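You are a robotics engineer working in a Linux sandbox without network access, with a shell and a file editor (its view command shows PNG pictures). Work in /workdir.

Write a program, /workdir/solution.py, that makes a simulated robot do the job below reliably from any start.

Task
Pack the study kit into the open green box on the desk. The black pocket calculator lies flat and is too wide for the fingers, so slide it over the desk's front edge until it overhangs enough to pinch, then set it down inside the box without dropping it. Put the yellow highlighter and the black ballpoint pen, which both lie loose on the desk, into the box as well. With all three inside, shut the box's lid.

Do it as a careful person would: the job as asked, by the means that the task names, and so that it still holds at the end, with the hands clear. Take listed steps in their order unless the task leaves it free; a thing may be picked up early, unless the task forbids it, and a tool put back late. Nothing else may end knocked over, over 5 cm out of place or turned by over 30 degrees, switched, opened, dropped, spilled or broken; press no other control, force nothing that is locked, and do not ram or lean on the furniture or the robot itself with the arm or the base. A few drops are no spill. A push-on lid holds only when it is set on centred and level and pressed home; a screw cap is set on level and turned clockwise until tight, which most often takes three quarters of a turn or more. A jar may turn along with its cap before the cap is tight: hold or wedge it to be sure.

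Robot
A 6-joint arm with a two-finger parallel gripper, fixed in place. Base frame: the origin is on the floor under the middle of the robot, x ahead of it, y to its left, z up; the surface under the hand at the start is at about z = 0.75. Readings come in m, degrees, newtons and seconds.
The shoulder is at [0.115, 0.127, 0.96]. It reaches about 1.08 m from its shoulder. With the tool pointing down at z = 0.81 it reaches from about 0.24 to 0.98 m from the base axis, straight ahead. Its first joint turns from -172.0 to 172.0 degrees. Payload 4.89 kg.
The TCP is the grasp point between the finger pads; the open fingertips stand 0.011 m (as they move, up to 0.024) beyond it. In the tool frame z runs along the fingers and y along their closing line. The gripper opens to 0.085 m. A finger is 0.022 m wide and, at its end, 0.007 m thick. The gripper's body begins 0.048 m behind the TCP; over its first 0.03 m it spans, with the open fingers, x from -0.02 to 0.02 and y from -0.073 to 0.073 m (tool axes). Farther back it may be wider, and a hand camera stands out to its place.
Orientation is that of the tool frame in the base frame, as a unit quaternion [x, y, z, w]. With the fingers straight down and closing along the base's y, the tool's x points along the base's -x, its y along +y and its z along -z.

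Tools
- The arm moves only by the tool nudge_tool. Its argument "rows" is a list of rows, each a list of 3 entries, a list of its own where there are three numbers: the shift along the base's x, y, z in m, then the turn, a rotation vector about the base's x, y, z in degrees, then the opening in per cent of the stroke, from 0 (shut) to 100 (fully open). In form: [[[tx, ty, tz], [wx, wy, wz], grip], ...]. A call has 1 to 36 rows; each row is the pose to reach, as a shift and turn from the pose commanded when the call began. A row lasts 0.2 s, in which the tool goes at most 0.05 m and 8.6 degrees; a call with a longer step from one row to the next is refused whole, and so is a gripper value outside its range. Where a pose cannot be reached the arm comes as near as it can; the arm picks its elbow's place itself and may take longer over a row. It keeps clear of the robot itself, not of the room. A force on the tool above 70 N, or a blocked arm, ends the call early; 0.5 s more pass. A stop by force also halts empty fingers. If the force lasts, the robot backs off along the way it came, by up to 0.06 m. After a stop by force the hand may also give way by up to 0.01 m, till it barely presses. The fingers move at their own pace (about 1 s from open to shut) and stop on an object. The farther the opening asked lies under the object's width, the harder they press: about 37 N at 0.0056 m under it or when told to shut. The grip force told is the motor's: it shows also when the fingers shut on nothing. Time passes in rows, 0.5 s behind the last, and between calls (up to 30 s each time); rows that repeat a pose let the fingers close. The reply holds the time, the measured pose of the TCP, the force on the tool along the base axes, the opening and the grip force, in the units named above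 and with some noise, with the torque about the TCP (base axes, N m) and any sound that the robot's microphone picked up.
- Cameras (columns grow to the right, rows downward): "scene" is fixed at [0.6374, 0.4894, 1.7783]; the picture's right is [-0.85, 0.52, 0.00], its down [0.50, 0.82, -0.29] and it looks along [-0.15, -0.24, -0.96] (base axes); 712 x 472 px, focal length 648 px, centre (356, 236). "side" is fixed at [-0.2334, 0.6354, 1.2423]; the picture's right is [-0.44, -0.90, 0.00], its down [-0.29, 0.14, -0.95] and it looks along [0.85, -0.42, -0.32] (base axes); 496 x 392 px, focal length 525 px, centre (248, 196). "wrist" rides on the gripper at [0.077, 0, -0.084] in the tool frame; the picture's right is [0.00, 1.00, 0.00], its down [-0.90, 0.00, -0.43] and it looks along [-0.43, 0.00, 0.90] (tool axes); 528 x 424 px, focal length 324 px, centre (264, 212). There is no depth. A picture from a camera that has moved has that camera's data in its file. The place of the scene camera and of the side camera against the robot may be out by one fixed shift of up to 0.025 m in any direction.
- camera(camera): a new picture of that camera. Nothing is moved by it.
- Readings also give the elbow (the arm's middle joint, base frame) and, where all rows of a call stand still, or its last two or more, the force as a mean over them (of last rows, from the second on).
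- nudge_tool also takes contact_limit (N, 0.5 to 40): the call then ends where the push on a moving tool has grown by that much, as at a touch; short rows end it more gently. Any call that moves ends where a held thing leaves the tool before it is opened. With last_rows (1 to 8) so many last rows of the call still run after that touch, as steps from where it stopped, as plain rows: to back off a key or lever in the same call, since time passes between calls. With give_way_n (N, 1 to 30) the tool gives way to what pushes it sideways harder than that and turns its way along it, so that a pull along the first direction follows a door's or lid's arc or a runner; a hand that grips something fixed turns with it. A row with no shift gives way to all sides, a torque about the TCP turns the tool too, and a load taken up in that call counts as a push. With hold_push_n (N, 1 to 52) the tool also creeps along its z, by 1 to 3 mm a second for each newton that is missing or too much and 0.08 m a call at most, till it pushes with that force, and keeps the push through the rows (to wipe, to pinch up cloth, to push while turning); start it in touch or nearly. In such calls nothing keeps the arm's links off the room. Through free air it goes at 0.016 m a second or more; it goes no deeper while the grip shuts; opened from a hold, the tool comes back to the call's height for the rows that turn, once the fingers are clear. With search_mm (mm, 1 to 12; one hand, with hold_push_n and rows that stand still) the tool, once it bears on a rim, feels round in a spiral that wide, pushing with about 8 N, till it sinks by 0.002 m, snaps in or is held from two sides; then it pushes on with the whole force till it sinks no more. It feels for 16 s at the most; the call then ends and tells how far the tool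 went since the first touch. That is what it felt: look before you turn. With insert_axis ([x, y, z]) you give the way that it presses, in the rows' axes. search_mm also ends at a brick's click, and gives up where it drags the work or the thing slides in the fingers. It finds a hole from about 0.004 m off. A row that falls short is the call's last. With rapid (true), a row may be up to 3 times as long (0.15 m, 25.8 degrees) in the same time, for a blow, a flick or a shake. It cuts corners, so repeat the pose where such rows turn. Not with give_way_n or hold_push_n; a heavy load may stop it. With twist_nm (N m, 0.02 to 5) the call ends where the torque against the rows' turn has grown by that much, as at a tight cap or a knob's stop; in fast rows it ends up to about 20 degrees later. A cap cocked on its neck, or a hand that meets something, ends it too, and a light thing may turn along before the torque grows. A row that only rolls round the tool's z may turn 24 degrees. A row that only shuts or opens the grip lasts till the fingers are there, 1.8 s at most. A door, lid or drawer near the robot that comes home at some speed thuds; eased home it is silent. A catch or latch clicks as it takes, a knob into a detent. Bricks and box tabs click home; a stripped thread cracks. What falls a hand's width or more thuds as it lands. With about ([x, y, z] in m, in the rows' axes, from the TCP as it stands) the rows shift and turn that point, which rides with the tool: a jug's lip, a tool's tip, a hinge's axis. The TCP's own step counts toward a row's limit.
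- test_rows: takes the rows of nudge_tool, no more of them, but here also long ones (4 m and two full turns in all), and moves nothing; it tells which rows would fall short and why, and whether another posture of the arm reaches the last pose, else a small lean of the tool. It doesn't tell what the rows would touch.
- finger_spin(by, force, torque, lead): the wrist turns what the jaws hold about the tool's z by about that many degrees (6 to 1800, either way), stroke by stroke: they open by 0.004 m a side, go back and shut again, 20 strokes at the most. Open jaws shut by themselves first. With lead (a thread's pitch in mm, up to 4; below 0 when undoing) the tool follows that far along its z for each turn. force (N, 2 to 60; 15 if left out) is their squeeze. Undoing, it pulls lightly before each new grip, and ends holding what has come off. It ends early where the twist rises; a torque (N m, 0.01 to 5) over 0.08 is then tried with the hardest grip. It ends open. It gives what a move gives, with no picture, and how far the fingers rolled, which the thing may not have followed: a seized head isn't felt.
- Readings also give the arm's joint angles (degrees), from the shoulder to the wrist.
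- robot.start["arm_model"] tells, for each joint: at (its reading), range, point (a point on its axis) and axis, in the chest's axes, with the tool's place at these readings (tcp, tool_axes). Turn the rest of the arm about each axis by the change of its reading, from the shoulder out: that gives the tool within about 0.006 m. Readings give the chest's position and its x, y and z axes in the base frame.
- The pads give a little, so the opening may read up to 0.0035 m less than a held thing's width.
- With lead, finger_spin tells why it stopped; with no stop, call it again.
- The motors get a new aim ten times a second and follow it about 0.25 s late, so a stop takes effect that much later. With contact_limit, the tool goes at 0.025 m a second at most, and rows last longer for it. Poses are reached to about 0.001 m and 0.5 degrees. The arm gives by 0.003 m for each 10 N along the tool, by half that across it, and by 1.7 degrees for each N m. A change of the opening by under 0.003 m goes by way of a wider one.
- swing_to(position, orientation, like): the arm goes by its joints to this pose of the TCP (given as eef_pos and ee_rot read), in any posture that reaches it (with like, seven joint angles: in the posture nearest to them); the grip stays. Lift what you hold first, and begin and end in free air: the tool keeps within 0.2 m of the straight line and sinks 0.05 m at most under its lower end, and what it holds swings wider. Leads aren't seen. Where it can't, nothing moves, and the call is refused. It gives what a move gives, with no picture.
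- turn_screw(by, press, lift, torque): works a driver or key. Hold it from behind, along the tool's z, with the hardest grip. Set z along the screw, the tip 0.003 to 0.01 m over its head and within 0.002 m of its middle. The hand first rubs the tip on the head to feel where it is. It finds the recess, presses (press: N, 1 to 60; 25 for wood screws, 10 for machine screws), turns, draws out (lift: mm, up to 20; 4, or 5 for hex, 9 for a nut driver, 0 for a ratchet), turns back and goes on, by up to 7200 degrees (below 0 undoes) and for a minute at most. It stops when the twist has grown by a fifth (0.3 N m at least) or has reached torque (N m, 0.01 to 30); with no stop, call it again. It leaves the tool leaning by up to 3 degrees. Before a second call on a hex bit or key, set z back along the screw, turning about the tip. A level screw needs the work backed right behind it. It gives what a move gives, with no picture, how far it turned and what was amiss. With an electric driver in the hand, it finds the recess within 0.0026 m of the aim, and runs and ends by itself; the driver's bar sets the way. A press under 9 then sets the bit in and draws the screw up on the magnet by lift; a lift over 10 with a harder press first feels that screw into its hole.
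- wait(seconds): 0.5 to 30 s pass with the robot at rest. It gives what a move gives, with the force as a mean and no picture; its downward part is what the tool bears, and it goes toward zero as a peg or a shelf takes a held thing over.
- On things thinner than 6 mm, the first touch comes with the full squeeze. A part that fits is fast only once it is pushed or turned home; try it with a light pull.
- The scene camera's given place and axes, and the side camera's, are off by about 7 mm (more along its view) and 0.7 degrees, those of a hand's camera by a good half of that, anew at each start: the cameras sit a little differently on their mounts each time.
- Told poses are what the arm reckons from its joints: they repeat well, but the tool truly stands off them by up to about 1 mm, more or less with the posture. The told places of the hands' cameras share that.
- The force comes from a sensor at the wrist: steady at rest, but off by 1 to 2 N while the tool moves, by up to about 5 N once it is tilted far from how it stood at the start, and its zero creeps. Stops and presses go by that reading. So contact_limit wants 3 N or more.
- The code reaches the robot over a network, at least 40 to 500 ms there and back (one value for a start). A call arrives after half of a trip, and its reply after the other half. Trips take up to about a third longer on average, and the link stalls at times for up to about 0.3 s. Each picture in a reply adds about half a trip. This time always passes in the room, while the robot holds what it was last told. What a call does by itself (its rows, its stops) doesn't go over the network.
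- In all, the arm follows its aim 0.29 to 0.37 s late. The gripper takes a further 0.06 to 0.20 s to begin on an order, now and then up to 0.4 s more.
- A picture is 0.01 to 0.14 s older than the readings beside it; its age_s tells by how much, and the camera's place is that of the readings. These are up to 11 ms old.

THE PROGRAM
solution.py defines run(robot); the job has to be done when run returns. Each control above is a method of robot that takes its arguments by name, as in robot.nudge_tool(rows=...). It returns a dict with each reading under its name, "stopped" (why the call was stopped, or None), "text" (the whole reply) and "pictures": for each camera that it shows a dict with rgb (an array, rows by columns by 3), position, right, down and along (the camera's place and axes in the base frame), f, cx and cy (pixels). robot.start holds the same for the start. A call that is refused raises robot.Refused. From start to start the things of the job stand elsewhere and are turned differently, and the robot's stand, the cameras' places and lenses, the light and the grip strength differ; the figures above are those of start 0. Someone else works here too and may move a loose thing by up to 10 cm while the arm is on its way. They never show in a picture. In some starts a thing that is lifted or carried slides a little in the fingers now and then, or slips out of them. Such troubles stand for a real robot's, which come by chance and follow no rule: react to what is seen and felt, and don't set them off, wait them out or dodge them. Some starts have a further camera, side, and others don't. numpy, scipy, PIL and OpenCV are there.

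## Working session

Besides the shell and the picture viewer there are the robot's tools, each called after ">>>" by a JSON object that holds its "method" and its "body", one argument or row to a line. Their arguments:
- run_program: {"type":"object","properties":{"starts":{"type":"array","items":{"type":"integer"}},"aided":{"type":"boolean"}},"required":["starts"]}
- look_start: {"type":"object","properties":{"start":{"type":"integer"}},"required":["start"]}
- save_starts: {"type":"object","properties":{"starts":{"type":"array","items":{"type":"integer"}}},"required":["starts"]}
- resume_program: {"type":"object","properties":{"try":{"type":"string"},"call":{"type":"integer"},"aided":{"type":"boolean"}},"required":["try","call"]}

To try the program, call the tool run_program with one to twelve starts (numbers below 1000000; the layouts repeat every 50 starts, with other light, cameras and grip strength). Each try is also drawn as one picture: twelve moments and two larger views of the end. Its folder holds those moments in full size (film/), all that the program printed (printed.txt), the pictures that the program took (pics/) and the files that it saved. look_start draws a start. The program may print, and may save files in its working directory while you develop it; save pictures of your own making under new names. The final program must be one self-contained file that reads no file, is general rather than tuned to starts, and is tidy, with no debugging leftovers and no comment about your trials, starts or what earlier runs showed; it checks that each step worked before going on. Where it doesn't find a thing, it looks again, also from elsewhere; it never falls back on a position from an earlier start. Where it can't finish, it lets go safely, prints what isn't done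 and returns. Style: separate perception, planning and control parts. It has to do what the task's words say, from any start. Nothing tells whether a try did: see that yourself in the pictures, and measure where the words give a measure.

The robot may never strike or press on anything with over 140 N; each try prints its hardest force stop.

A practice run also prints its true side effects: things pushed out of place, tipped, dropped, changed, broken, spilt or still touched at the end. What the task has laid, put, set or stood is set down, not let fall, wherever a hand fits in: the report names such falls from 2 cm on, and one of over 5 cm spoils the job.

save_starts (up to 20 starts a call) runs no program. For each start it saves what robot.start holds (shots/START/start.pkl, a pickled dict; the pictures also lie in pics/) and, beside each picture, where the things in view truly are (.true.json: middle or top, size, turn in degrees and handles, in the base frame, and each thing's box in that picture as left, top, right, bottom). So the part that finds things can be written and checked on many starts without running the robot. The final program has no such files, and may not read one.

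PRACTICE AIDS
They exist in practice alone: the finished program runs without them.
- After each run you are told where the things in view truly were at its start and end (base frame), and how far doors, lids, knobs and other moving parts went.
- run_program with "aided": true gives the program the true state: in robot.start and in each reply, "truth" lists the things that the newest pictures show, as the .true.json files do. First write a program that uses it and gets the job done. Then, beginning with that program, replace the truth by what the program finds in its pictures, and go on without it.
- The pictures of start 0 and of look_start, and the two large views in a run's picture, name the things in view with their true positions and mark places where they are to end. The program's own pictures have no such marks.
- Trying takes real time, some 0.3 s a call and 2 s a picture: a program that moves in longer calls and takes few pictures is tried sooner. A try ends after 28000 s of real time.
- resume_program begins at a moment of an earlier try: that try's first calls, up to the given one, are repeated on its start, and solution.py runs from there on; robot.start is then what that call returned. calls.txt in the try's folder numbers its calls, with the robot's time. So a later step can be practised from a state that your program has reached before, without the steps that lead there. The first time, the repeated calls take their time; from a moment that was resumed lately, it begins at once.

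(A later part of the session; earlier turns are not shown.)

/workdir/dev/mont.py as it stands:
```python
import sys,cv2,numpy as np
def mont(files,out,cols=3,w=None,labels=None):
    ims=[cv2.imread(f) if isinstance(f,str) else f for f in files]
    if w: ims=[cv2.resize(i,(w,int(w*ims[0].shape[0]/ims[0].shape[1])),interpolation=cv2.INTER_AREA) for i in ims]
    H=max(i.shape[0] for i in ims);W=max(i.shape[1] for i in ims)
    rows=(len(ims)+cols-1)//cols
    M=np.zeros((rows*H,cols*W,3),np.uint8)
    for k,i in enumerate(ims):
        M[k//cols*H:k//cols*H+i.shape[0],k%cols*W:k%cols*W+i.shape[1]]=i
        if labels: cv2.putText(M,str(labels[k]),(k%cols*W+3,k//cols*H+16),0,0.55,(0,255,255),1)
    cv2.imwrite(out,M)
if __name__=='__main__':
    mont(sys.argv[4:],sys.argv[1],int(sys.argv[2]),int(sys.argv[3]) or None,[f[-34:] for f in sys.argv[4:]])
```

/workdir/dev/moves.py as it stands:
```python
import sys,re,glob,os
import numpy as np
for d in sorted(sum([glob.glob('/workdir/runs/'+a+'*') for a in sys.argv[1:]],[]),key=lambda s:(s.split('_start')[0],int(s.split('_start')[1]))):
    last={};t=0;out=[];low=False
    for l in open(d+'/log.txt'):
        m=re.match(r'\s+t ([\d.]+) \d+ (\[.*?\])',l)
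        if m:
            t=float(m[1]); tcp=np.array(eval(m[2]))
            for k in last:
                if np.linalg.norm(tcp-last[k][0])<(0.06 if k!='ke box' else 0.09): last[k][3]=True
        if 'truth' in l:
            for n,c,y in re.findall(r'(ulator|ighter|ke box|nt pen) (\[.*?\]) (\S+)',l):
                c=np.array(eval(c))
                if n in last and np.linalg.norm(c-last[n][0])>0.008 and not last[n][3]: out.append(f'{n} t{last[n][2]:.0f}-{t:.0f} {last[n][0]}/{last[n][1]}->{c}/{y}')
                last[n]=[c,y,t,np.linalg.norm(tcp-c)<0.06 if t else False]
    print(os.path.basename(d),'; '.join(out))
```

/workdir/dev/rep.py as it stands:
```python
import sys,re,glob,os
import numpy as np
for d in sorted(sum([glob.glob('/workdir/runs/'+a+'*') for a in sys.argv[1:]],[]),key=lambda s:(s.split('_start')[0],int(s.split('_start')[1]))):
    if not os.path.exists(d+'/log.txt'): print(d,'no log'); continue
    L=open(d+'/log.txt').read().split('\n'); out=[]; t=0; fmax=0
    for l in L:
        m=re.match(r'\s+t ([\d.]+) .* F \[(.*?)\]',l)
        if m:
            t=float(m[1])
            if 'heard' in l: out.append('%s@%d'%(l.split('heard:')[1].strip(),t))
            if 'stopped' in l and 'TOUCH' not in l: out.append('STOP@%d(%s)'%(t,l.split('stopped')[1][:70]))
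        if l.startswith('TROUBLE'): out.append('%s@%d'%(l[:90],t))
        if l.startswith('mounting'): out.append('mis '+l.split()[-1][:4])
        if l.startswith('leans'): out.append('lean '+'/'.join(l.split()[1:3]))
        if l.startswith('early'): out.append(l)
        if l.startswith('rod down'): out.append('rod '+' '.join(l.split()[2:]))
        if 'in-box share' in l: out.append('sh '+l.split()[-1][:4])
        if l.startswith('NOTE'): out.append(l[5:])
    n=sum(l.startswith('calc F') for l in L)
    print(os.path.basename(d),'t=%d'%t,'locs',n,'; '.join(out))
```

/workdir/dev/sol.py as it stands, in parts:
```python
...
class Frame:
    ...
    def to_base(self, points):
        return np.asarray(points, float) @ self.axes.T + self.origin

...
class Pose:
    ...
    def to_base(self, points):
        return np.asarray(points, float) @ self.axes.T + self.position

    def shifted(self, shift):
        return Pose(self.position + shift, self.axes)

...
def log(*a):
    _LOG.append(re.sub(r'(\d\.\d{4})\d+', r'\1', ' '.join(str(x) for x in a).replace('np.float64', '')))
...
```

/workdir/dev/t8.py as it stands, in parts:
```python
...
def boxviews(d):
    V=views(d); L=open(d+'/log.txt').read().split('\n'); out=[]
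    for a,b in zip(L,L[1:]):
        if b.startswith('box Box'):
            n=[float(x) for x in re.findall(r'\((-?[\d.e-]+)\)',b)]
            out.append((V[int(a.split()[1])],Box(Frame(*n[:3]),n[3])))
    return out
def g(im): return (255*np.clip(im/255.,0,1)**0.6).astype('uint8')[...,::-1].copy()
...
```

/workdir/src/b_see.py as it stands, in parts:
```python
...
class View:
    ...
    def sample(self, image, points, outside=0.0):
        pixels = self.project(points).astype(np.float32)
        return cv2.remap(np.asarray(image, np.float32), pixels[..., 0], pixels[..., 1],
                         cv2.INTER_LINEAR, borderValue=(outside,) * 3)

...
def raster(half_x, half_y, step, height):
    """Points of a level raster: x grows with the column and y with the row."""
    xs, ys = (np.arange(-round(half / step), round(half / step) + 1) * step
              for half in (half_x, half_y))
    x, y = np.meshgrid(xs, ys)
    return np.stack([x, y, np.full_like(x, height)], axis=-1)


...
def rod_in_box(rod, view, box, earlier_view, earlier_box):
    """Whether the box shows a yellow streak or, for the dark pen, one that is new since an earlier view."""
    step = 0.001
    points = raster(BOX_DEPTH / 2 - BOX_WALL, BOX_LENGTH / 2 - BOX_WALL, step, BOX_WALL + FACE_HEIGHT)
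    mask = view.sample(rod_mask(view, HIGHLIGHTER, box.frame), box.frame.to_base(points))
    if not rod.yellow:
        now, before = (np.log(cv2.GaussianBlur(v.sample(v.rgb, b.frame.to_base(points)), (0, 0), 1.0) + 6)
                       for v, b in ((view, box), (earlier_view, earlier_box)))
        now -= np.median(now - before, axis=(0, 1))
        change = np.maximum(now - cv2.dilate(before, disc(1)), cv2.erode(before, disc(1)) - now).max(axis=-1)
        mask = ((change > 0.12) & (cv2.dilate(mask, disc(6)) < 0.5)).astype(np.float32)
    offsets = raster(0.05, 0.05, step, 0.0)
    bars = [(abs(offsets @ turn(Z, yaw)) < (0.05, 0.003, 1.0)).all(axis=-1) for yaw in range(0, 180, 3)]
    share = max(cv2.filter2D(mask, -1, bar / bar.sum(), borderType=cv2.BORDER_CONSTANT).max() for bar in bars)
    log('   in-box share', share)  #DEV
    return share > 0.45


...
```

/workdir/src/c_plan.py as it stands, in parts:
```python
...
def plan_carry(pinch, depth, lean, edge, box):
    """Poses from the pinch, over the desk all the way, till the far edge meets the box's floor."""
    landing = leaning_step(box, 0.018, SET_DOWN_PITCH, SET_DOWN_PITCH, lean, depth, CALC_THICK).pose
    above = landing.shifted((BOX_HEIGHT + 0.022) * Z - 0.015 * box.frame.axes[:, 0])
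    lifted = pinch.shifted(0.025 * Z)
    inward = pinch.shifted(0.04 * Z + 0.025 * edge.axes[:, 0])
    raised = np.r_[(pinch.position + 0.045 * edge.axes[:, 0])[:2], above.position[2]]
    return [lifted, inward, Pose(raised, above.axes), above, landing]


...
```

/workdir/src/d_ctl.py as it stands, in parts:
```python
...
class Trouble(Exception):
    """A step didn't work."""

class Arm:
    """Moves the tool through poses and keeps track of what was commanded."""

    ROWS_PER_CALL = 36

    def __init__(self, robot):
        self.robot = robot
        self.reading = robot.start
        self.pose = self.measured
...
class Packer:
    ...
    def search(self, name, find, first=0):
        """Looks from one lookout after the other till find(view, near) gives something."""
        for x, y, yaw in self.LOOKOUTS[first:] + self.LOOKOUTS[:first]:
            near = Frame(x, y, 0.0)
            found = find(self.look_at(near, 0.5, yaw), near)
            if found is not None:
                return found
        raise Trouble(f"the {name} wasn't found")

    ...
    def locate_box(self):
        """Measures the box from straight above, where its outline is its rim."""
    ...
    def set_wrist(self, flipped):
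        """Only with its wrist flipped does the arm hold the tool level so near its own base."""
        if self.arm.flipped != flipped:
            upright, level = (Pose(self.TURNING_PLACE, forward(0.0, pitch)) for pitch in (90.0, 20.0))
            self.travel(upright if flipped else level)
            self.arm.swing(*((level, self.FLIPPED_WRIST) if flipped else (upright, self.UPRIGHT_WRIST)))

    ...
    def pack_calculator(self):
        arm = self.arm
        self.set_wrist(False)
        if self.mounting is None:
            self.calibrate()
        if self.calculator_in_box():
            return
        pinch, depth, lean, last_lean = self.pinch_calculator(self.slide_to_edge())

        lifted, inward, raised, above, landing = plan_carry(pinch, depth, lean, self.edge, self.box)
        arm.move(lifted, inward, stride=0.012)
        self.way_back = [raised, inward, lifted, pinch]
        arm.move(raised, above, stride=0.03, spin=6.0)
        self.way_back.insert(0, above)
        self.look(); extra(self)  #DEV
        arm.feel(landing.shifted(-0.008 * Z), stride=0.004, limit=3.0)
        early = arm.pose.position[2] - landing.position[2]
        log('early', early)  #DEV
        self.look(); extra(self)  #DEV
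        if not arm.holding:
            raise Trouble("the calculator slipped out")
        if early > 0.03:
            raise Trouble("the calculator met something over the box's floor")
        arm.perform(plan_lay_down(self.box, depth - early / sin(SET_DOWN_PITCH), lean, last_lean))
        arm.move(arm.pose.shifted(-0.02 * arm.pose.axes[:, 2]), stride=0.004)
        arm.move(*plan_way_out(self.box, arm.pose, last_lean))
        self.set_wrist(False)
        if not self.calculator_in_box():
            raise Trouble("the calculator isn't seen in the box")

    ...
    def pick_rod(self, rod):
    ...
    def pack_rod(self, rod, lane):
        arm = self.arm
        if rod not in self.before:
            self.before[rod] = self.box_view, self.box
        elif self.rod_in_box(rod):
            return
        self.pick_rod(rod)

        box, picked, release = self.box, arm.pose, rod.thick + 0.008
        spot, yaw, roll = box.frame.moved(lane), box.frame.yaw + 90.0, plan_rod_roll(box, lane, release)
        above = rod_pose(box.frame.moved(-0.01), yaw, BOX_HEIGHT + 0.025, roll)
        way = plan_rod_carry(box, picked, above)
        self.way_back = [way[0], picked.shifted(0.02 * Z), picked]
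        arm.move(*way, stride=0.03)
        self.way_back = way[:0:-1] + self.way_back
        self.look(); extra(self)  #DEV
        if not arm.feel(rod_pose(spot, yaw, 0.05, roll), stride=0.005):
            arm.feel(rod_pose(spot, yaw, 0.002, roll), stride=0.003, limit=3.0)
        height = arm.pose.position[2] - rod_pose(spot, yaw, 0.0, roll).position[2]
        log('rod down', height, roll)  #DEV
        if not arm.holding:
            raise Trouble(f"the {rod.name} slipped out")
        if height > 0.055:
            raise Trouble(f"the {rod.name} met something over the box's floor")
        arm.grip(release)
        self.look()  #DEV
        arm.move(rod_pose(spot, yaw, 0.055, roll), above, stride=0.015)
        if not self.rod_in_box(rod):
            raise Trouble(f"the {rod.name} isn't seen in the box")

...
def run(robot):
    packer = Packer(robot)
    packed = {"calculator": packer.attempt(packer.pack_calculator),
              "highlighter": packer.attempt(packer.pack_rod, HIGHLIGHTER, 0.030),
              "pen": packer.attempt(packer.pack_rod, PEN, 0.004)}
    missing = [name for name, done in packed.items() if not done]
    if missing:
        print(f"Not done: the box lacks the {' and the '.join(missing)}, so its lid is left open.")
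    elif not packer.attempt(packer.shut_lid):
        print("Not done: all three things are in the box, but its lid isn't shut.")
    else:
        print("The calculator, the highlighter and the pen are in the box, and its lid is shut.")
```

```bash
cd /workdir/dev && python3 - <<'E'
from t8 import *
ims=[]
for d,i,j in (('007_start1',3,4),('007_start2',3,4),('007_start5',1,2),('009_start7',3,4)):
    B=boxviews('/workdir/runs/'+d)
    pts=raster(0.072,0.097,0.0005,0.017)
    a,b=[v.sample(v.rgb,bx.frame.to_base(pts)) for v,bx in (B[i],B[j])]
    print(B[i][1],B[j][1],B[i][0].position,B[j][0].position)
    ch=(cv2.GaussianBlur(b,(0,0),2)+6)/(cv2.GaussianBlur(a,(0,0),2)+6)
    ims+=[g(a),g(b),np.clip(128+np.log(ch)*400,0,255).astype('uint8')[...,::-1]]
mont(ims,'/workdir/dev/m1.png',6,220)
E
```

```text
Box(frame=Frame(x=0.6077, y=0.4542, yaw=-0.1894), lid=105.422) Box(frame=Frame(x=0.6078, y=0.454, yaw=-0.2127), lid=105.2723) [0.5344192  0.45396903 1.15835523] [0.53601926 0.45326828 1.15825563]
Box(frame=Frame(x=0.5587, y=0.4527, yaw=0.0075), lid=105.2623) Box(frame=Frame(x=0.5584, y=0.4526, yaw=0.0318), lid=105.2968) [0.49010159 0.45440232 1.15650727] [0.490419   0.45389303 1.1573072 ]
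Box(frame=Frame(x=0.6059, y=0.4538, yaw=0.2961), lid=105.0122) Box(frame=Frame(x=0.6065, y=0.4535, yaw=0.5119), lid=104.9216) [0.53491523 0.45232553 1.16444147] [0.53702173 0.45311464 1.16503915]
Box(frame=Frame(x=0.6074, y=0.5044, yaw=0.1447), lid=105.567) Box(frame=Frame(x=0.6066, y=0.5041, yaw=0.0463), lid=105.8357) [0.53681679 0.50759183 1.1575756 ] [0.53562293 0.50800229 1.15719376]
```

View /workdir/dev/m1.png

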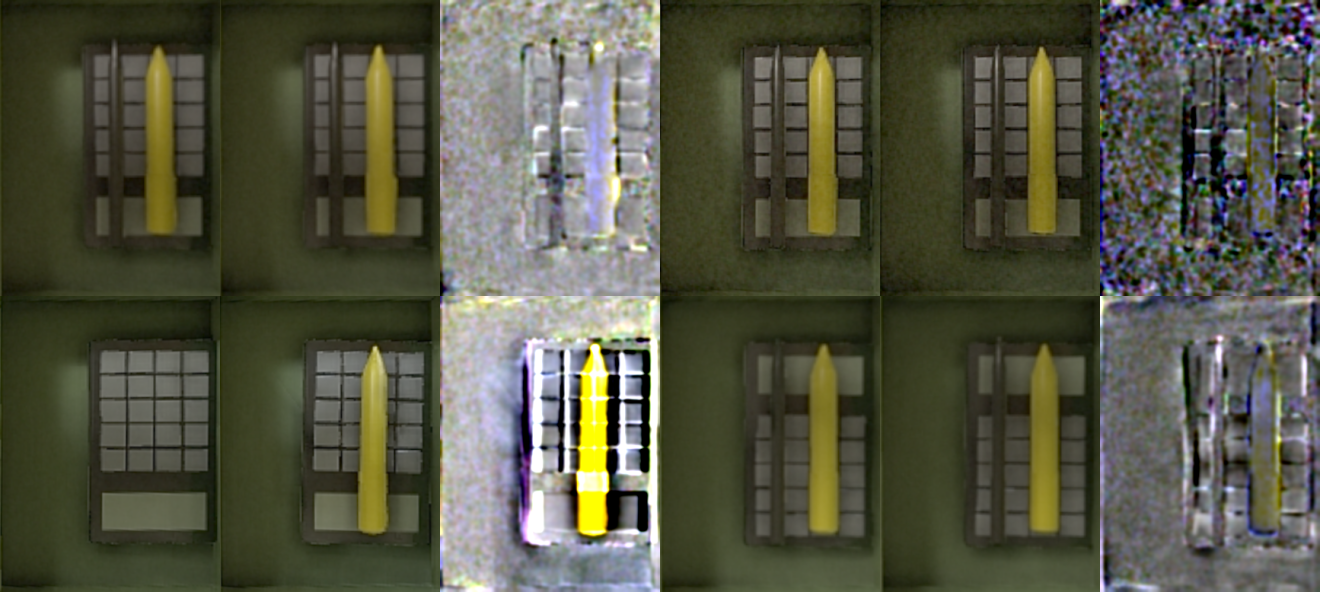

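```bash
cd /workdir && python3 - <<'E'
p='src/b_see.py'; s=open(p).read()
s=s.replace("return share > 0.45","return share > 0.65")
open(p,'w').write(s)
p='src/c_plan.py'; s=open(p).read()
s=s.replace("lifted = pinch.shifted(0.025 * Z)","lifted = pinch.shifted(0.015 * Z)").replace("inward = pinch.shifted(0.04 * Z + 0.025","inward = pinch.shifted(0.026 * Z + 0.025")
open(p,'w').write(s)
p='src/d_ctl.py'; s=open(p).read()
s=s.replace('''class Arm:''','''class Missing(Trouble):
    """A thing wasn't found."""


class Arm:''',1)
s=s.replace('''raise Trouble(f"the {name} wasn't found")''','''raise Missing(f"the {name} wasn't found")''')
s=s.replace('''        if rod not in self.before:
            self.before[rod] = self.box_view, self.box
        elif self.rod_in_box(rod):
            return
        self.pick_rod(rod)
''','''        self.set_wrist(False)
        if rod not in self.before:
            self.locate_box()
            self.before[rod] = self.box_view, self.box
        try:
            self.pick_rod(rod)
        except Missing:
            if self.rod_in_box(rod):
                return
            raise
''')
s=s.replace("PEN, 0.004)","PEN, 0.002)")
open(p,'w').write(s)
E
sh dev/build.sh
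```

```text
(no output)
```

>>> {"method": "run_program", "body": {
  "starts": [18,20,21,22,23,24,25,26,28,34,35,38],
  "aided": true
}}

```text
start 18: the program ran to its end; ended at 260 s after 117 calls; force stops 0; side effects: none; picture: runs/010_start18/film.png
truly, at the start (base frame, m): calculator middle [0.532, 0.186, 0.756], turned -31.0 degrees; keepsake box top [0.555, 0.453, 0.753], turned 180.0 degrees; highlighter middle [0.595, 0.053, 0.757], turned -90.0 degrees; keepsake box middle [0.555, 0.453, 0.788], turned -90.0 degrees; ballpoint pen middle [0.603, -0.097, 0.754], turned -90.0 degrees; keepsake box lid middle [0.656, 0.453, 0.896], turned to 105.0 degrees (shut 0.0, open 105.0); left mouse button middle [0.786, -0.132, 0.783], slid to -0.0 (shut 0.0, open 0.001); computer mouse middle [0.765, -0.15, 0.771], turned -76.0 degrees; phone stand plate middle [0.868, -0.245, 0.841], turned to -0.0 degrees (shut 0.0, open 50.0); mouse mat middle [0.795, -0.152, 0.751], turned -90.0 degrees; fan rotor middle [0.474, -0.372, 0.838], turned to -0.0 degrees (shut 0.0, open 360.0); desk fan middle [0.477, -0.372, 0.809], turned -90.0 degrees; phone stand middle [0.86, -0.245, 0.795], turned -90.0 degrees
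truly, at the end (base frame, m): keepsake box middle [0.557, 0.453, 0.788], turned -90.0 degrees; ballpoint pen middle [0.561, 0.451, 0.77], turned 0.0 degrees; keepsake box lid middle [0.557, 0.453, 0.833], turned to -0.0 degrees (shut 0.0, open 105.0); lid middle [0.716, 0.655, 0.923], turned -90.0 degrees; lamp head middle [0.81, 0.596, 1.206], turned to 0.0 degrees (shut 0.0, open 60.0); water bottle middle [0.716, 0.655, 0.839], turned -90.0 degrees; lid middle [0.718, 0.745, 0.92], turned -90.0 degrees; enter key middle [0.792, 0.532, 0.774], slid to -0.0 (shut 0.0, open 0.003); glue bottle middle [0.47, 0.835, 1.108], turned 0.0 degrees; laptop middle [0.81, 0.258, 0.821], turned -90.0 degrees; flask middle [0.718, 0.745, 0.841], turned -90.0 degrees; laptop stand middle [0.805, 0.258, 0.797], turned -90.0 degrees; laptop lid middle [0.932, 0.258, 0.991], turned to 114.0 degrees (shut 0.0, open 114.0); marker middle [0.628, 0.888, 1.056], turned 0.0 degrees
truly, parts that move: keepsake box lid turns from 0 (shut) to 105 (open) degrees: 105 at the start, -0 to 105 on the way, -0 at the end; left mouse button slides from 0 (shut) to 1 (open) mm: -0 at the start, -0 to -0 on the way, -0 at the end; phone stand plate turns from 0 (shut) to 50 (open) degrees: -0 at the start, -0 to -0 on the way, -0 at the end; fan rotor turns from 0 (shut) to 360 (open) degrees: -0 at the start, -0 to -0 on the way, -0 at the end; lamp head turns from 0 (shut) to 60 (open) degrees: 0 at the start, 0 to 0 on the way, 0 at the end; laptop lid turns from 0 (shut) to 114 (open) degrees: 114 at the start, 114 to 114 on the way, 114 at the end; laptop power button slides from 0 (shut) to 2 (open) mm: -0 at the start, -0 to -0 on the way, -0 at the end; enter key slides from 0 (shut) to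 3 (open) mm: -0 at the start, -0 to -0 on the way, -0 at the end
The calculator, the highlighter and the pen are in the box, and its lid is shut.

start 20: the program ran to its end; ended at 277 s after 125 calls; force stops 0; side effects: none; picture: runs/010_start20/film.png
truly, at the start (base frame, m): calculator middle [0.595, 0.268, 0.756], turned -55.0 degrees; keepsake box top [0.605, 0.503, 0.753], turned 180.0 degrees; highlighter middle [0.645, 0.103, 0.757], turned -90.0 degrees; keepsake box middle [0.605, 0.503, 0.788], turned -90.0 degrees; ballpoint pen middle [0.652, -0.047, 0.754], turned -90.0 degrees; keepsake box lid middle [0.706, 0.503, 0.896], turned to 105.0 degrees (shut 0.0, open 105.0)
truly, at the end (base frame, m): calculator middle [0.632, 0.503, 0.76], turned 0.0 degrees; highlighter middle [0.637, 0.498, 0.773], turned 0.0 degrees; keepsake box middle [0.608, 0.503, 0.788], turned -90.0 degrees; ballpoint pen middle [0.61, 0.501, 0.77], turned 0.0 degrees; keepsake box lid middle [0.608, 0.503, 0.833], turned to -0.0 degrees (shut 0.0, open 105.0); lid middle [0.766, 0.705, 0.923], turned -90.0 degrees; lamp head middle [0.86, 0.645, 1.206], turned to 0.0 degrees (shut 0.0, open 60.0); water bottle middle [0.766, 0.705, 0.839], turned -90.0 degrees; lid middle [0.768, 0.795, 0.92], turned -90.0 degrees; enter key middle [0.842, 0.582, 0.774], slid to -0.0 (shut 0.0, open 0.003); snack pouch middle [0.608, 0.887, 1.128], turned 0.0 degrees; lid middle [0.52, 0.885, 1.161], turned 0.0 degrees; laptop middle [0.86, 0.308, 0.821], turned -90.0 degrees; flask middle [0.768, 0.795, 0.841], turned -90.0 degrees; laptop stand middle [0.855, 0.308, 0.797], turned -90.0 degrees; laptop lid middle [0.982, 0.308, 0.991], turned to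 114.0 degrees (shut 0.0, open 114.0)
truly, parts that move: keepsake box lid turns from 0 (shut) to 105 (open) degrees: 105 at the start, -0 to 105 on the way, -0 at the end; lamp head turns from 0 (shut) to 60 (open) degrees: 0 at the start, 0 to 0 on the way, 0 at the end; laptop lid turns from 0 (shut) to 114 (open) degrees: 114 at the start, 114 to 114 on the way, 114 at the end; laptop power button slides from 0 (shut) to 2 (open) mm: -0 at the start, -0 to -0 on the way, -0 at the end; enter key slides from 0 (shut) to 3 (open) mm: -0 at the start, -0 to -0 on the way, -0 at the end; left mouse button slides from 0 (shut) to 1 (open) mm: -0 at the start, -0 to -0 on the way, -0 at the end; lamp button slides from 0 (shut) to 2 (open) mm: -0 at the start, -0 to -0 on the way, -0 at the end; desk drawer slides from 0 (shut) to 320 (open) mm: 0 at the start, 0 to 0 on the way, 0 at the end
Trouble: the pen is no longer where it was.
The calculator, the highlighter and the pen are in the box, and its lid is shut.

start 21: the program ran to its end; ended at 234 s after 106 calls; force stops 0; side effects: none; picture: runs/010_start21/film.png
truly, at the start (base frame, m): calculator middle [0.594, 0.23, 0.756], turned -6.0 degrees; keepsake box top [0.605, 0.453, 0.753], turned 180.0 degrees; highlighter middle [0.645, 0.053, 0.757], turned -90.0 degrees; keepsake box middle [0.605, 0.453, 0.788], turned -90.0 degrees; ballpoint pen middle [0.653, -0.097, 0.754], turned -90.0 degrees; keepsake box lid middle [0.706, 0.453, 0.896], turned to 105.0 degrees (shut 0.0, open 105.0)
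truly, at the end (base frame, m): calculator middle [0.634, 0.452, 0.76], turned 1.0 degrees; highlighter middle [0.636, 0.449, 0.773], turned 1.0 degrees; keepsake box middle [0.606, 0.453, 0.788], turned -90.0 degrees; ballpoint pen middle [0.609, 0.452, 0.77], turned 0.0 degrees; keepsake box lid middle [0.606, 0.453, 0.833], turned to -0.0 degrees (shut 0.0, open 105.0); lid middle [0.766, 0.655, 0.923], turned -90.0 degrees; lamp head middle [0.86, 0.596, 1.206], turned to 0.0 degrees (shut 0.0, open 60.0); water bottle middle [0.766, 0.655, 0.839], turned -90.0 degrees; lid middle [0.768, 0.745, 0.92], turned -90.0 degrees; enter key middle [0.842, 0.532, 0.774], slid to -0.0 (shut 0.0, open 0.003); laptop middle [0.86, 0.258, 0.821], turned -90.0 degrees; flask middle [0.768, 0.745, 0.841], turned -90.0 degrees; laptop stand middle [0.855, 0.258, 0.797], turned -90.0 degrees; laptop lid middle [0.982, 0.258, 0.991], turned to 114.0 degrees (shut 0.0, open 114.0)
truly, parts that move: keepsake box lid turns from 0 (shut) to 105 (open) degrees: 105 at the start, -0 to 105 on the way, -0 at the end; lamp head turns from 0 (shut) to 60 (open) degrees: 0 at the start, 0 to 0 on the way, 0 at the end; laptop lid turns from 0 (shut) to 114 (open) degrees: 114 at the start, 114 to 114 on the way, 114 at the end; laptop power button slides from 0 (shut) to 2 (open) mm: -0 at the start, -0 to -0 on the way, -0 at the end; enter key slides from 0 (shut) to 3 (open) mm: -0 at the start, -0 to -0 on the way, -0 at the end; left mouse button slides from 0 (shut) to 1 (open) mm: -0 at the start, -0 to -0 on the way, -0 at the end; lamp button slides from 0 (shut) to 2 (open) mm: -0 at the start, -0 to -0 on the way, -0 at the end; desk drawer slides from 0 (shut) to 320 (open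) mm: 0 at the start, 0 to 0 on the way, 0 at the end
The calculator, the highlighter and the pen are in the box, and its lid is shut.

start 22: the program ran to its end; ended at 271 s after 118 calls; force stops 0; side effects: none; picture: runs/010_start22/film.png
truly, at the start (base frame, m): calculator middle [0.58, 0.242, 0.756], turned 66.0 degrees; keepsake box top [0.605, 0.503, 0.753], turned 180.0 degrees; highlighter middle [0.645, 0.103, 0.757], turned -90.0 degrees; keepsake box middle [0.605, 0.503, 0.788], turned -90.0 degrees; ballpoint pen middle [0.652, -0.047, 0.754], turned -90.0 degrees; keepsake box lid middle [0.706, 0.503, 0.896], turned to 105.0 degrees (shut 0.0, open 105.0)
truly, at the end (base frame, m): calculator middle [0.633, 0.503, 0.76], turned 0.0 degrees; highlighter middle [0.639, 0.502, 0.773], turned 1.0 degrees; keepsake box middle [0.607, 0.503, 0.788], turned -90.0 degrees; ballpoint pen middle [0.61, 0.501, 0.77], turned 1.0 degrees; keepsake box lid middle [0.607, 0.503, 0.833], turned to -0.0 degrees (shut 0.0, open 105.0); lid middle [0.766, 0.705, 0.923], turned -90.0 degrees; lamp head middle [0.86, 0.645, 1.206], turned to 0.0 degrees (shut 0.0, open 60.0); water bottle middle [0.766, 0.705, 0.839], turned -90.0 degrees; lid middle [0.768, 0.795, 0.92], turned -90.0 degrees; enter key middle [0.842, 0.582, 0.774], slid to -0.0 (shut 0.0, open 0.003); laptop middle [0.861, 0.308, 0.821], turned -90.0 degrees; flask middle [0.768, 0.795, 0.841], turned -90.0 degrees; laptop stand middle [0.855, 0.308, 0.797], turned -90.0 degrees; laptop lid middle [0.982, 0.308, 0.991], turned to 114.0 degrees (shut 0.0, open 114.0)
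truly, parts that move: keepsake box lid turns from 0 (shut) to 105 (open) degrees: 105 at the start, -0 to 105 on the way, -0 at the end; lamp head turns from 0 (shut) to 60 (open) degrees: 0 at the start, 0 to 0 on the way, 0 at the end; laptop lid turns from 0 (shut) to 114 (open) degrees: 114 at the start, 114 to 114 on the way, 114 at the end; laptop power button slides from 0 (shut) to 2 (open) mm: -0 at the start, -0 to -0 on the way, -0 at the end; left mouse button slides from 0 (shut) to 1 (open) mm: -0 at the start, -0 to -0 on the way, -0 at the end; enter key slides from 0 (shut) to 3 (open) mm: -0 at the start, -0 to -0 on the way, -0 at the end; lamp button slides from 0 (shut) to 2 (open) mm: -0 at the start, -0 to -0 on the way, -0 at the end; desk drawer slides from 0 (shut) to 320 (open) mm: 0 at the start, 0 to 0 on the way, 0 at the end
The calculator, the highlighter and the pen are in the box, and its lid is shut.

start 23: the program ran to its end; ended at 258 s after 118 calls; force stops 0; side effects: none; picture: runs/010_start23/film.png
truly, at the start (base frame, m): calculator middle [0.629, 0.142, 0.756], turned -56.0 degrees; keepsake box top [0.655, 0.403, 0.753], turned 180.0 degrees; highlighter middle [0.695, 0.003, 0.757], turned -90.0 degrees; keepsake box middle [0.655, 0.403, 0.788], turned -90.0 degrees; ballpoint pen middle [0.702, -0.147, 0.754], turned -90.0 degrees; keepsake box lid middle [0.756, 0.403, 0.896], turned to 105.0 degrees (shut 0.0, open 105.0)
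truly, at the end (base frame, m): calculator middle [0.683, 0.402, 0.76], turned 0.0 degrees; highlighter middle [0.688, 0.398, 0.773], turned 0.0 degrees; keepsake box middle [0.658, 0.403, 0.788], turned -90.0 degrees; ballpoint pen middle [0.661, 0.4, 0.77], turned 0.0 degrees; keepsake box lid middle [0.658, 0.403, 0.833], turned to -0.0 degrees (shut 0.0, open 105.0); lid middle [0.816, 0.605, 0.923], turned -90.0 degrees; lamp head middle [0.91, 0.545, 1.206], turned to 0.0 degrees (shut 0.0, open 60.0); water bottle middle [0.816, 0.605, 0.839], turned -90.0 degrees; lid middle [0.818, 0.695, 0.92], turned -90.0 degrees; enter key middle [0.892, 0.482, 0.774], slid to -0.0 (shut 0.0, open 0.003); laptop middle [0.911, 0.208, 0.821], turned -90.0 degrees; flask middle [0.818, 0.695, 0.841], turned -90.0 degrees; laptop stand middle [0.905, 0.208, 0.797], turned -90.0 degrees; laptop lid middle [1.032, 0.208, 0.991], turned to 114.0 degrees (shut 0.0, open 114.0)
truly, parts that move: keepsake box lid turns from 0 (shut) to 105 (open) degrees: 105 at the start, -0 to 105 on the way, -0 at the end; lamp head turns from 0 (shut) to 60 (open) degrees: 0 at the start, 0 to 0 on the way, 0 at the end; laptop lid turns from 0 (shut) to 114 (open) degrees: 114 at the start, 114 to 114 on the way, 114 at the end; laptop power button slides from 0 (shut) to 2 (open) mm: -0 at the start, -0 to -0 on the way, -0 at the end; left mouse button slides from 0 (shut) to 1 (open) mm: -0 at the start, -0 to -0 on the way, -0 at the end; enter key slides from 0 (shut) to 3 (open) mm: -0 at the start, -0 to -0 on the way, -0 at the end; lamp button slides from 0 (shut) to 2 (open) mm: -0 at the start, -0 to -0 on the way, -0 at the end; desk drawer slides from 0 (shut) to 320 (open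) mm: 0 at the start, 0 to 0 on the way, 0 at the end
The calculator, the highlighter and the pen are in the box, and its lid is shut.

start 24: the program ran to its end; ended at 262 s after 117 calls; force stops 0; side effects: none; picture: runs/010_start24/film.png
truly, at the start (base frame, m): calculator middle [0.524, 0.191, 0.756], turned -151.0 degrees; keepsake box top [0.555, 0.453, 0.753], turned 180.0 degrees; highlighter middle [0.595, 0.053, 0.757], turned -90.0 degrees; keepsake box middle [0.555, 0.453, 0.788], turned -90.0 degrees; ballpoint pen middle [0.603, -0.097, 0.754], turned -90.0 degrees; keepsake box lid middle [0.656, 0.453, 0.896], turned to 105.0 degrees (shut 0.0, open 105.0)
truly, at the end (base frame, m): keepsake box middle [0.558, 0.453, 0.788], turned -90.0 degrees; ballpoint pen middle [0.561, 0.452, 0.77], turned 0.0 degrees; keepsake box lid middle [0.558, 0.453, 0.833], turned to -0.0 degrees (shut 0.0, open 105.0); lid middle [0.716, 0.655, 0.923], turned -90.0 degrees; lamp head middle [0.81, 0.596, 1.206], turned to 0.0 degrees (shut 0.0, open 60.0); water bottle middle [0.716, 0.655, 0.839], turned -90.0 degrees; lid middle [0.718, 0.745, 0.92], turned -90.0 degrees; enter key middle [0.792, 0.532, 0.774], slid to -0.0 (shut 0.0, open 0.003); snack pouch middle [0.558, 0.837, 1.128], turned 0.0 degrees; glue bottle middle [0.47, 0.835, 1.108], turned 0.0 degrees; lid middle [0.47, 0.835, 1.161], turned 0.0 degrees; laptop middle [0.81, 0.258, 0.821], turned -90.0 degrees; flask middle [0.718, 0.745, 0.841], turned -90.0 degrees; laptop stand middle [0.805, 0.258, 0.797], turned -90.0 degrees; laptop lid middle [0.932, 0.258, 0.991], turned to 114.0 degrees (shut 0.0, open 114.0)
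truly, parts that move: keepsake box lid turns from 0 (shut) to 105 (open) degrees: 105 at the start, -0 to 105 on the way, -0 at the end; lamp head turns from 0 (shut) to 60 (open) degrees: 0 at the start, 0 to 0 on the way, 0 at the end; laptop lid turns from 0 (shut) to 114 (open) degrees: 114 at the start, 114 to 114 on the way, 114 at the end; laptop power button slides from 0 (shut) to 2 (open) mm: -0 at the start, -0 to -0 on the way, -0 at the end; left mouse button slides from 0 (shut) to 1 (open) mm: -0 at the start, -0 to -0 on the way, -0 at the end; enter key slides from 0 (shut) to 3 (open) mm: -0 at the start, -0 to -0 on the way, -0 at the end; lamp button slides from 0 (shut) to 2 (open) mm: -0 at the start, -0 to -0 on the way, -0 at the end; desk drawer slides from 0 (shut) to 320 (open) mm: 0 at the start, 0 to 0 on the way, 0 at the end
The calculator, the highlighter and the pen are in the box, and its lid is shut.

start 25: the program ran to its end; ended at 291 s after 118 calls; force stops 0; side effects: none; picture: runs/010_start25/film.png
truly, at the start (base frame, m): calculator middle [0.613, 0.208, 0.756], turned 62.0 degrees; keepsake box top [0.655, 0.453, 0.753], turned 180.0 degrees; highlighter middle [0.695, 0.053, 0.757], turned -90.0 degrees; keepsake box middle [0.655, 0.453, 0.788], turned -90.0 degrees; ballpoint pen middle [0.702, -0.097, 0.754], turned -90.0 degrees; keepsake box lid middle [0.756, 0.453, 0.896], turned to 105.0 degrees (shut 0.0, open 105.0)
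truly, at the end (base frame, m): keepsake box middle [0.657, 0.453, 0.788], turned -90.0 degrees; ballpoint pen middle [0.659, 0.452, 0.77], turned 0.0 degrees; keepsake box lid middle [0.657, 0.453, 0.833], turned to -0.0 degrees (shut 0.0, open 105.0); lid middle [0.816, 0.655, 0.923], turned -90.0 degrees; lamp head middle [0.91, 0.595, 1.206], turned to 0.0 degrees (shut 0.0, open 60.0); water bottle middle [0.816, 0.655, 0.839], turned -90.0 degrees; lid middle [0.818, 0.745, 0.92], turned -90.0 degrees; enter key middle [0.892, 0.532, 0.774], slid to -0.0 (shut 0.0, open 0.003); snack pouch middle [0.658, 0.837, 1.128], turned 0.0 degrees; glue bottle middle [0.57, 0.835, 1.108], turned 0.0 degrees; lid middle [0.57, 0.835, 1.161], turned 0.0 degrees; laptop middle [0.911, 0.258, 0.821], turned -90.0 degrees; flask middle [0.818, 0.745, 0.841], turned -90.0 degrees; laptop stand middle [0.905, 0.258, 0.797], turned -90.0 degrees; laptop lid middle [1.032, 0.258, 0.991], turned to 114.0 degrees (shut 0.0, open 114.0); marker middle [0.728, 0.887, 1.056], turned 0.0 degrees
truly, parts that move: keepsake box lid turns from 0 (shut) to 105 (open) degrees: 105 at the start, -0 to 105 on the way, -0 at the end; lamp head turns from 0 (shut) to 60 (open) degrees: 0 at the start, 0 to 0 on the way, 0 at the end; bear charm turns from 0 (shut) to 70 (open) degrees: -0 at the start, -0 to -0 on the way, -0 at the end; laptop lid turns from 0 (shut) to 114 (open) degrees: 114 at the start, 114 to 114 on the way, 114 at the end; laptop power button slides from 0 (shut) to 2 (open) mm: -0 at the start, -0 to -0 on the way, -0 at the end; enter key slides from 0 (shut) to 3 (open) mm: -0 at the start, -0 to -0 on the way, -0 at the end; left mouse button slides from 0 (shut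) to 1 (open) mm: -0 at the start, -0 to -0 on the way, -0 at the end; space key slides from 0 (shut) to 3 (open) mm: -0 at the start, -0 to -0 on the way, -0 at the end
The calculator, the highlighter and the pen are in the box, and its lid is shut.

start 26: the program ran to its end; ended at 273 s after 113 calls; force stops 0; side effects: none; picture: runs/010_start26/film.png
truly, at the start (base frame, m): calculator middle [0.519, 0.225, 0.756], turned 166.0 degrees; keepsake box top [0.555, 0.453, 0.753], turned 180.0 degrees; highlighter middle [0.595, 0.053, 0.757], turned -90.0 degrees; keepsake box middle [0.555, 0.453, 0.788], turned -90.0 degrees; ballpoint pen middle [0.602, -0.097, 0.754], turned -90.0 degrees; keepsake box lid middle [0.656, 0.453, 0.896], turned to 105.0 degrees (shut 0.0, open 105.0)
truly, at the end (base frame, m): calculator middle [0.581, 0.455, 0.76], turned 180.0 degrees; highlighter middle [0.59, 0.449, 0.773], turned 0.0 degrees; keepsake box middle [0.557, 0.453, 0.788], turned -90.0 degrees; ballpoint pen middle [0.56, 0.451, 0.77], turned 0.0 degrees; keepsake box lid middle [0.557, 0.453, 0.833], turned to -0.0 degrees (shut 0.0, open 105.0); lid middle [0.716, 0.655, 0.923], turned -90.0 degrees; lamp head middle [0.81, 0.596, 1.206], turned to 0.0 degrees (shut 0.0, open 60.0); water bottle middle [0.716, 0.655, 0.839], turned -90.0 degrees; lid middle [0.718, 0.745, 0.92], turned -90.0 degrees; enter key middle [0.792, 0.532, 0.774], slid to -0.0 (shut 0.0, open 0.003); snack pouch middle [0.558, 0.837, 1.128], turned 0.0 degrees; glue bottle middle [0.47, 0.835, 1.108], turned 0.0 degrees; laptop middle [0.81, 0.258, 0.821], turned -90.0 degrees; flask middle [0.718, 0.745, 0.841], turned -90.0 degrees; laptop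 stand middle [0.805, 0.258, 0.797], turned -90.0 degrees; laptop lid middle [0.932, 0.258, 0.991], turned to 114.0 degrees (shut 0.0, open 114.0)
truly, parts that move: keepsake box lid turns from 0 (shut) to 105 (open) degrees: 105 at the start, -0 to 105 on the way, -0 at the end; lamp head turns from 0 (shut) to 60 (open) degrees: 0 at the start, 0 to 0 on the way, 0 at the end; laptop lid turns from 0 (shut) to 114 (open) degrees: 114 at the start, 114 to 114 on the way, 114 at the end; laptop power button slides from 0 (shut) to 2 (open) mm: -0 at the start, -0 to -0 on the way, -0 at the end; enter key slides from 0 (shut) to 3 (open) mm: -0 at the start, -0 to -0 on the way, -0 at the end; left mouse button slides from 0 (shut) to 1 (open) mm: -0 at the start, -0 to -0 on the way, -0 at the end; lamp button slides from 0 (shut) to 2 (open) mm: -0 at the start, -0 to -0 on the way, -0 at the end; desk drawer slides from 0 (shut) to 320 (open) mm: 0 at the start, 0 to 0 on the way, 0 at the end
The calculator, the highlighter and the pen are in the box, and its lid is shut.

start 28: the program ran to its end; ended at 304 s after 119 calls; force stops 0; side effects: none; picture: runs/010_start28/film.png
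truly, at the start (base frame, m): calculator middle [0.606, 0.265, 0.756], turned -150.0 degrees; keepsake box top [0.655, 0.503, 0.753], turned 180.0 degrees; highlighter middle [0.695, 0.103, 0.757], turned -90.0 degrees; keepsake box middle [0.655, 0.503, 0.788], turned -90.0 degrees; ballpoint pen middle [0.702, -0.047, 0.754], turned -90.0 degrees; keepsake box lid middle [0.756, 0.503, 0.896], turned to 105.0 degrees (shut 0.0, open 105.0); fan rotor middle [0.574, -0.322, 0.838], turned to -0.0 degrees (shut 0.0, open 360.0); desk fan middle [0.577, -0.322, 0.809], turned -90.0 degrees
truly, at the end (base frame, m): keepsake box middle [0.657, 0.503, 0.788], turned -90.0 degrees; ballpoint pen middle [0.66, 0.5, 0.77], turned 1.0 degrees; keepsake box lid middle [0.657, 0.503, 0.833], turned to -0.0 degrees (shut 0.0, open 105.0); lid middle [0.816, 0.705, 0.923], turned -90.0 degrees; lamp head middle [0.91, 0.645, 1.206], turned to 0.0 degrees (shut 0.0, open 60.0); water bottle middle [0.816, 0.705, 0.839], turned -90.0 degrees; lid middle [0.818, 0.795, 0.92], turned -90.0 degrees; enter key middle [0.892, 0.582, 0.774], slid to -0.0 (shut 0.0, open 0.003); glue bottle middle [0.57, 0.885, 1.108], turned 0.0 degrees; laptop middle [0.911, 0.308, 0.821], turned -90.0 degrees; flask middle [0.818, 0.795, 0.841], turned -90.0 degrees; laptop stand middle [0.905, 0.308, 0.797], turned -90.0 degrees; laptop lid middle [1.032, 0.308, 0.991], turned to 114.0 degrees (shut 0.0, open 114.0)
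truly, parts that move: keepsake box lid turns from 0 (shut) to 105 (open) degrees: 105 at the start, -0 to 105 on the way, -0 at the end; fan rotor turns from 0 (shut) to 360 (open) degrees: -0 at the start, -0 to -0 on the way, -0 at the end; lamp head turns from 0 (shut) to 60 (open) degrees: 0 at the start, 0 to 0 on the way, 0 at the end; laptop lid turns from 0 (shut) to 114 (open) degrees: 114 at the start, 114 to 114 on the way, 114 at the end; enter key slides from 0 (shut) to 3 (open) mm: -0 at the start, -0 to -0 on the way, -0 at the end; laptop power button slides from 0 (shut) to 2 (open) mm: -0 at the start, -0 to -0 on the way, -0 at the end; left mouse button slides from 0 (shut) to 1 (open) mm: -0 at the start, -0 to -0 on the way, -0 at the end; space key slides from 0 (shut) to 3 (open) mm: -0 at the start, -0 to -0 on the way, -0 at the end
The calculator, the highlighter and the pen are in the box, and its lid is shut.

start 34: the program ran to its end; ended at 275 s after 117 calls; force stops 0; side effects: none; picture: runs/010_start34/film.png
truly, at the start (base frame, m): calculator middle [0.575, 0.153, 0.756], turned -90.0 degrees; keepsake box top [0.589, 0.372, 0.753], turned 169.0 degrees; highlighter middle [0.645, 0.003, 0.757], turned -90.0 degrees; keepsake box middle [0.589, 0.372, 0.788], turned -101.0 degrees; ballpoint pen middle [0.652, -0.147, 0.754], turned -90.0 degrees; keepsake box lid middle [0.689, 0.353, 0.896], turned to 105.0 degrees (shut 0.0, open 105.0)
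truly, at the end (base frame, m): highlighter middle [0.622, 0.361, 0.773], turned -11.0 degrees; keepsake box middle [0.592, 0.371, 0.788], turned -101.0 degrees; ballpoint pen middle [0.594, 0.367, 0.77], turned -10.0 degrees; keepsake box lid middle [0.592, 0.371, 0.833], turned to -0.0 degrees (shut 0.0, open 105.0); lid middle [0.766, 0.605, 0.923], turned -90.0 degrees; lamp head middle [0.86, 0.545, 1.206], turned to 0.0 degrees (shut 0.0, open 60.0); water bottle middle [0.766, 0.605, 0.839], turned -90.0 degrees; enter key middle [0.842, 0.482, 0.774], slid to -0.0 (shut 0.0, open 0.003); laptop middle [0.861, 0.208, 0.821], turned -90.0 degrees; laptop stand middle [0.855, 0.208, 0.797], turned -90.0 degrees; laptop lid middle [0.982, 0.208, 0.991], turned to 114.0 degrees (shut 0.0, open 114.0); flask middle [0.768, 0.695, 0.841], turned -90.0 degrees
truly, parts that move: keepsake box lid turns from 0 (shut) to 105 (open) degrees: 105 at the start, -0 to 105 on the way, -0 at the end; lamp head turns from 0 (shut) to 60 (open) degrees: 0 at the start, 0 to 0 on the way, 0 at the end; laptop lid turns from 0 (shut) to 114 (open) degrees: 114 at the start, 114 to 114 on the way, 114 at the end; laptop power button slides from 0 (shut) to 2 (open) mm: -0 at the start, -0 to -0 on the way, -0 at the end; enter key slides from 0 (shut) to 3 (open) mm: -0 at the start, -0 to -0 on the way, -0 at the end; left mouse button slides from 0 (shut) to 1 (open) mm: -0 at the start, -0 to -0 on the way, -0 at the end; lamp button slides from 0 (shut) to 2 (open) mm: -0 at the start, -0 to -0 on the way, -0 at the end; desk drawer slides from 0 (shut) to 320 (open) mm: 0 at the start, 0 to 0 on the way, 0 at the end
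The calculator, the highlighter and the pen are in the box, and its lid is shut.

start 35: the program ran to its end; ended at 285 s after 125 calls; force stops 0; side effects: none; picture: runs/010_start35/film.png
truly, at the start (base frame, m): calculator middle [0.511, 0.14, 0.756], turned -134.0 degrees; keepsake box top [0.555, 0.403, 0.753], turned 180.0 degrees; highlighter middle [0.595, 0.003, 0.757], turned -90.0 degrees; keepsake box middle [0.555, 0.403, 0.788], turned -90.0 degrees; ballpoint pen middle [0.602, -0.147, 0.754], turned -90.0 degrees; keepsake box lid middle [0.656, 0.403, 0.896], turned to 105.0 degrees (shut 0.0, open 105.0)
truly, at the end (base frame, m): keepsake box middle [0.557, 0.403, 0.788], turned -90.0 degrees; ballpoint pen middle [0.559, 0.401, 0.77], turned 0.0 degrees; keepsake box lid middle [0.557, 0.403, 0.833], turned to -0.0 degrees (shut 0.0, open 105.0); lamp head middle [0.81, 0.546, 1.206], turned to 0.0 degrees (shut 0.0, open 60.0); water bottle middle [0.716, 0.605, 0.839], turned -90.0 degrees; enter key middle [0.792, 0.482, 0.774], slid to -0.0 (shut 0.0, open 0.003); laptop middle [0.811, 0.208, 0.821], turned -90.0 degrees; flask middle [0.718, 0.695, 0.841], turned -90.0 degrees; laptop stand middle [0.805, 0.208, 0.797], turned -90.0 degrees; laptop lid middle [0.932, 0.208, 0.991], turned to 114.0 degrees (shut 0.0, open 114.0)
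truly, parts that move: keepsake box lid turns from 0 (shut) to 105 (open) degrees: 105 at the start, -0 to 105 on the way, -0 at the end; lamp head turns from 0 (shut) to 60 (open) degrees: 0 at the start, 0 to 0 on the way, 0 at the end; enter key slides from 0 (shut) to 3 (open) mm: -0 at the start, -0 to -0 on the way, -0 at the end; laptop lid turns from 0 (shut) to 114 (open) degrees: 114 at the start, 114 to 114 on the way, 114 at the end; laptop power button slides from 0 (shut) to 2 (open) mm: -0 at the start, -0 to -0 on the way, -0 at the end; left mouse button slides from 0 (shut) to 1 (open) mm: -0 at the start, -0 to -0 on the way, -0 at the end; space key slides from 0 (shut) to 3 (open) mm: -0 at the start, -0 to -0 on the way, -0 at the end; desk drawer slides from 0 (shut) to 320 (open) mm: 0 at the start, 0 to 0 on the way, 0 at the end
Trouble: the pen is no longer where it was.
The calculator, the highlighter and the pen are in the box, and its lid is shut.

start 38: the program ran to its end; ended at 291 s after 117 calls; force stops 0; side effects: none; picture: runs/010_start38/film.png
truly, at the start (base frame, m): calculator middle [0.583, 0.216, 0.756], turned -66.0 degrees; keepsake box top [0.599, 0.427, 0.753], turned -171.0 degrees; highlighter middle [0.645, 0.053, 0.757], turned -90.0 degrees; keepsake box middle [0.599, 0.427, 0.788], turned -81.0 degrees; ballpoint pen middle [0.653, -0.097, 0.754], turned -90.0 degrees; keepsake box lid middle [0.699, 0.443, 0.896], turned to 105.0 degrees (shut 0.0, open 105.0); fan rotor middle [0.524, -0.372, 0.838], turned to -0.0 degrees (shut 0.0, open 360.0)
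truly, at the end (base frame, m): calculator middle [0.625, 0.431, 0.76], turned 9.0 degrees; keepsake box top [0.6, 0.427, 0.753], turned -171.0 degrees; highlighter middle [0.63, 0.429, 0.773], turned 9.0 degrees; keepsake box middle [0.6, 0.427, 0.788], turned -81.0 degrees; ballpoint pen middle [0.602, 0.427, 0.77], turned 10.0 degrees; keepsake box lid middle [0.6, 0.427, 0.833], turned to -0.0 degrees (shut 0.0, open 105.0); lid middle [0.766, 0.655, 0.923], turned -90.0 degrees; lamp head middle [0.86, 0.596, 1.206], turned to 0.0 degrees (shut 0.0, open 60.0); water bottle middle [0.766, 0.655, 0.839], turned -90.0 degrees; lid middle [0.768, 0.745, 0.92], turned -90.0 degrees; enter key middle [0.842, 0.532, 0.774], slid to -0.0 (shut 0.0, open 0.003); laptop middle [0.86, 0.258, 0.821], turned -90.0 degrees; snack pouch middle [0.608, 0.837, 1.128], turned 0.0 degrees; glue bottle middle [0.52, 0.835, 1.108], turned 0.0 degrees; laptop stand middle [0.855, 0.258, 0.797], turned -90.0 degrees; lid middle [0.52, 0.835, 1.161], turned 0.0 degrees
truly, parts that move: keepsake box lid turns from 0 (shut) to 105 (open) degrees: 105 at the start, -0 to 105 on the way, -0 at the end; fan rotor turns from 0 (shut) to 360 (open) degrees: -0 at the start, -0 to -0 on the way, -0 at the end; lamp head turns from 0 (shut) to 60 (open) degrees: 0 at the start, 0 to 0 on the way, 0 at the end; bear charm turns from 0 (shut) to 70 (open) degrees: -0 at the start, -0 to -0 on the way, -0 at the end; laptop lid turns from 0 (shut) to 114 (open) degrees: 114 at the start, 114 to 114 on the way, 114 at the end; laptop power button slides from 0 (shut) to 2 (open) mm: -0 at the start, -0 to -0 on the way, -0 at the end; enter key slides from 0 (shut) to 3 (open) mm: -0 at the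 start, -0 to -0 on the way, -0 at the end; left mouse button slides from 0 (shut) to 1 (open) mm: -0 at the start, -0 to -0 on the way, -0 at the end
The calculator, the highlighter and the pen are in the box, and its lid is shut.
```

```bash
cd /workdir; python3 dev/rep.py 010; python3 dev/moves.py 010 | awk 'NF>1'
```

```text
010_start18 t=260 locs 3 mis 0.14; lean 0.0/0.0; early 0.0008; rod 0.0186 -16.0; sh 0.99; rod 0.0171 0.0; sh 0.97; thud@247
010_start20 t=276 locs 3 mis 0.15; lean 0.0/12.0; early 0.0015; rod 0.0187 -16.0; sh 1.0; TROUBLE the pen is no longer where it was@202; rod 0.0171 0.0; sh 0.95; thud@264
010_start21 t=234 locs 2 mis 0.14; lean 0.0/12.0; early 0.0008; rod 0.0184 -16.0; sh 0.99; rod 0.0181 0.0; sh 0.93; thud@221
010_start22 t=270 locs 3 mis 0.14; lean 0.0/12.0; early 0.0028; rod 0.0198 -16.0; sh 1.0; rod 0.0170 0.0; sh 0.92; thud@257
010_start23 t=258 locs 3 mis 0.13; lean 0.0/12.0; early 0.0002; rod 0.0189 -16.0; sh 0.99; rod 0.0174 0.0; sh 0.93; thud@245
010_start24 t=262 locs 3 mis 0.16; lean 0.0/0.0; early 0.0012; rod 0.0195 -16.0; sh 0.99; rod 0.0179 0.0; sh 0.95; thud@249
010_start25 t=290 locs 3 mis 0.13; lean 0.0/12.0; early 0.0022; rod 0.0194 -16.0; sh 0.99; rod 0.0173 0.0; sh 0.91; thud@277
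010_start26 t=272 locs 3 mis 0.21; lean 0.0/0.0; early 0.0010; rod 0.0191 -16.0; sh 0.97; rod 0.0160 0.0; sh 0.96; thud@259
010_start28 t=303 locs 3 mis 0.15; lean 0.0/24.0; early 0.0021; rod 0.0193 -16.0; sh 1.0; rod 0.0174 0.0; sh 0.96; thud@289
010_start34 t=274 locs 3 mis 0.13; lean 0.0/0.0; early 0.0012; rod 0.0197 -16.0; sh 1.0; rod 0.0169 0.0; sh 0.91; thud@261
010_start35 t=285 locs 3 mis 0.23; lean -10.0/0.0; early 0.0017; rod 0.0190 -16.0; sh 1.0; TROUBLE the pen is no longer where it was@207; rod 0.0167 0.0; sh 0.97; thud@272
010_start38 t=290 locs 3 mis 0.15; lean 0.0/0.0; early 0.0009; rod 0.0188 -16.0; sh 1.0; rod 0.0169 0.0; sh 0.91; thud@276
010_start20 nt pen t195-202 [ 0.652 -0.047  0.754]/-90.0->[ 0.653 -0.101  0.754]/-90.0
010_start35 nt pen t201-208 [ 0.602 -0.147  0.754]/-90.0->[ 0.581 -0.099  0.754]/-92.0
```

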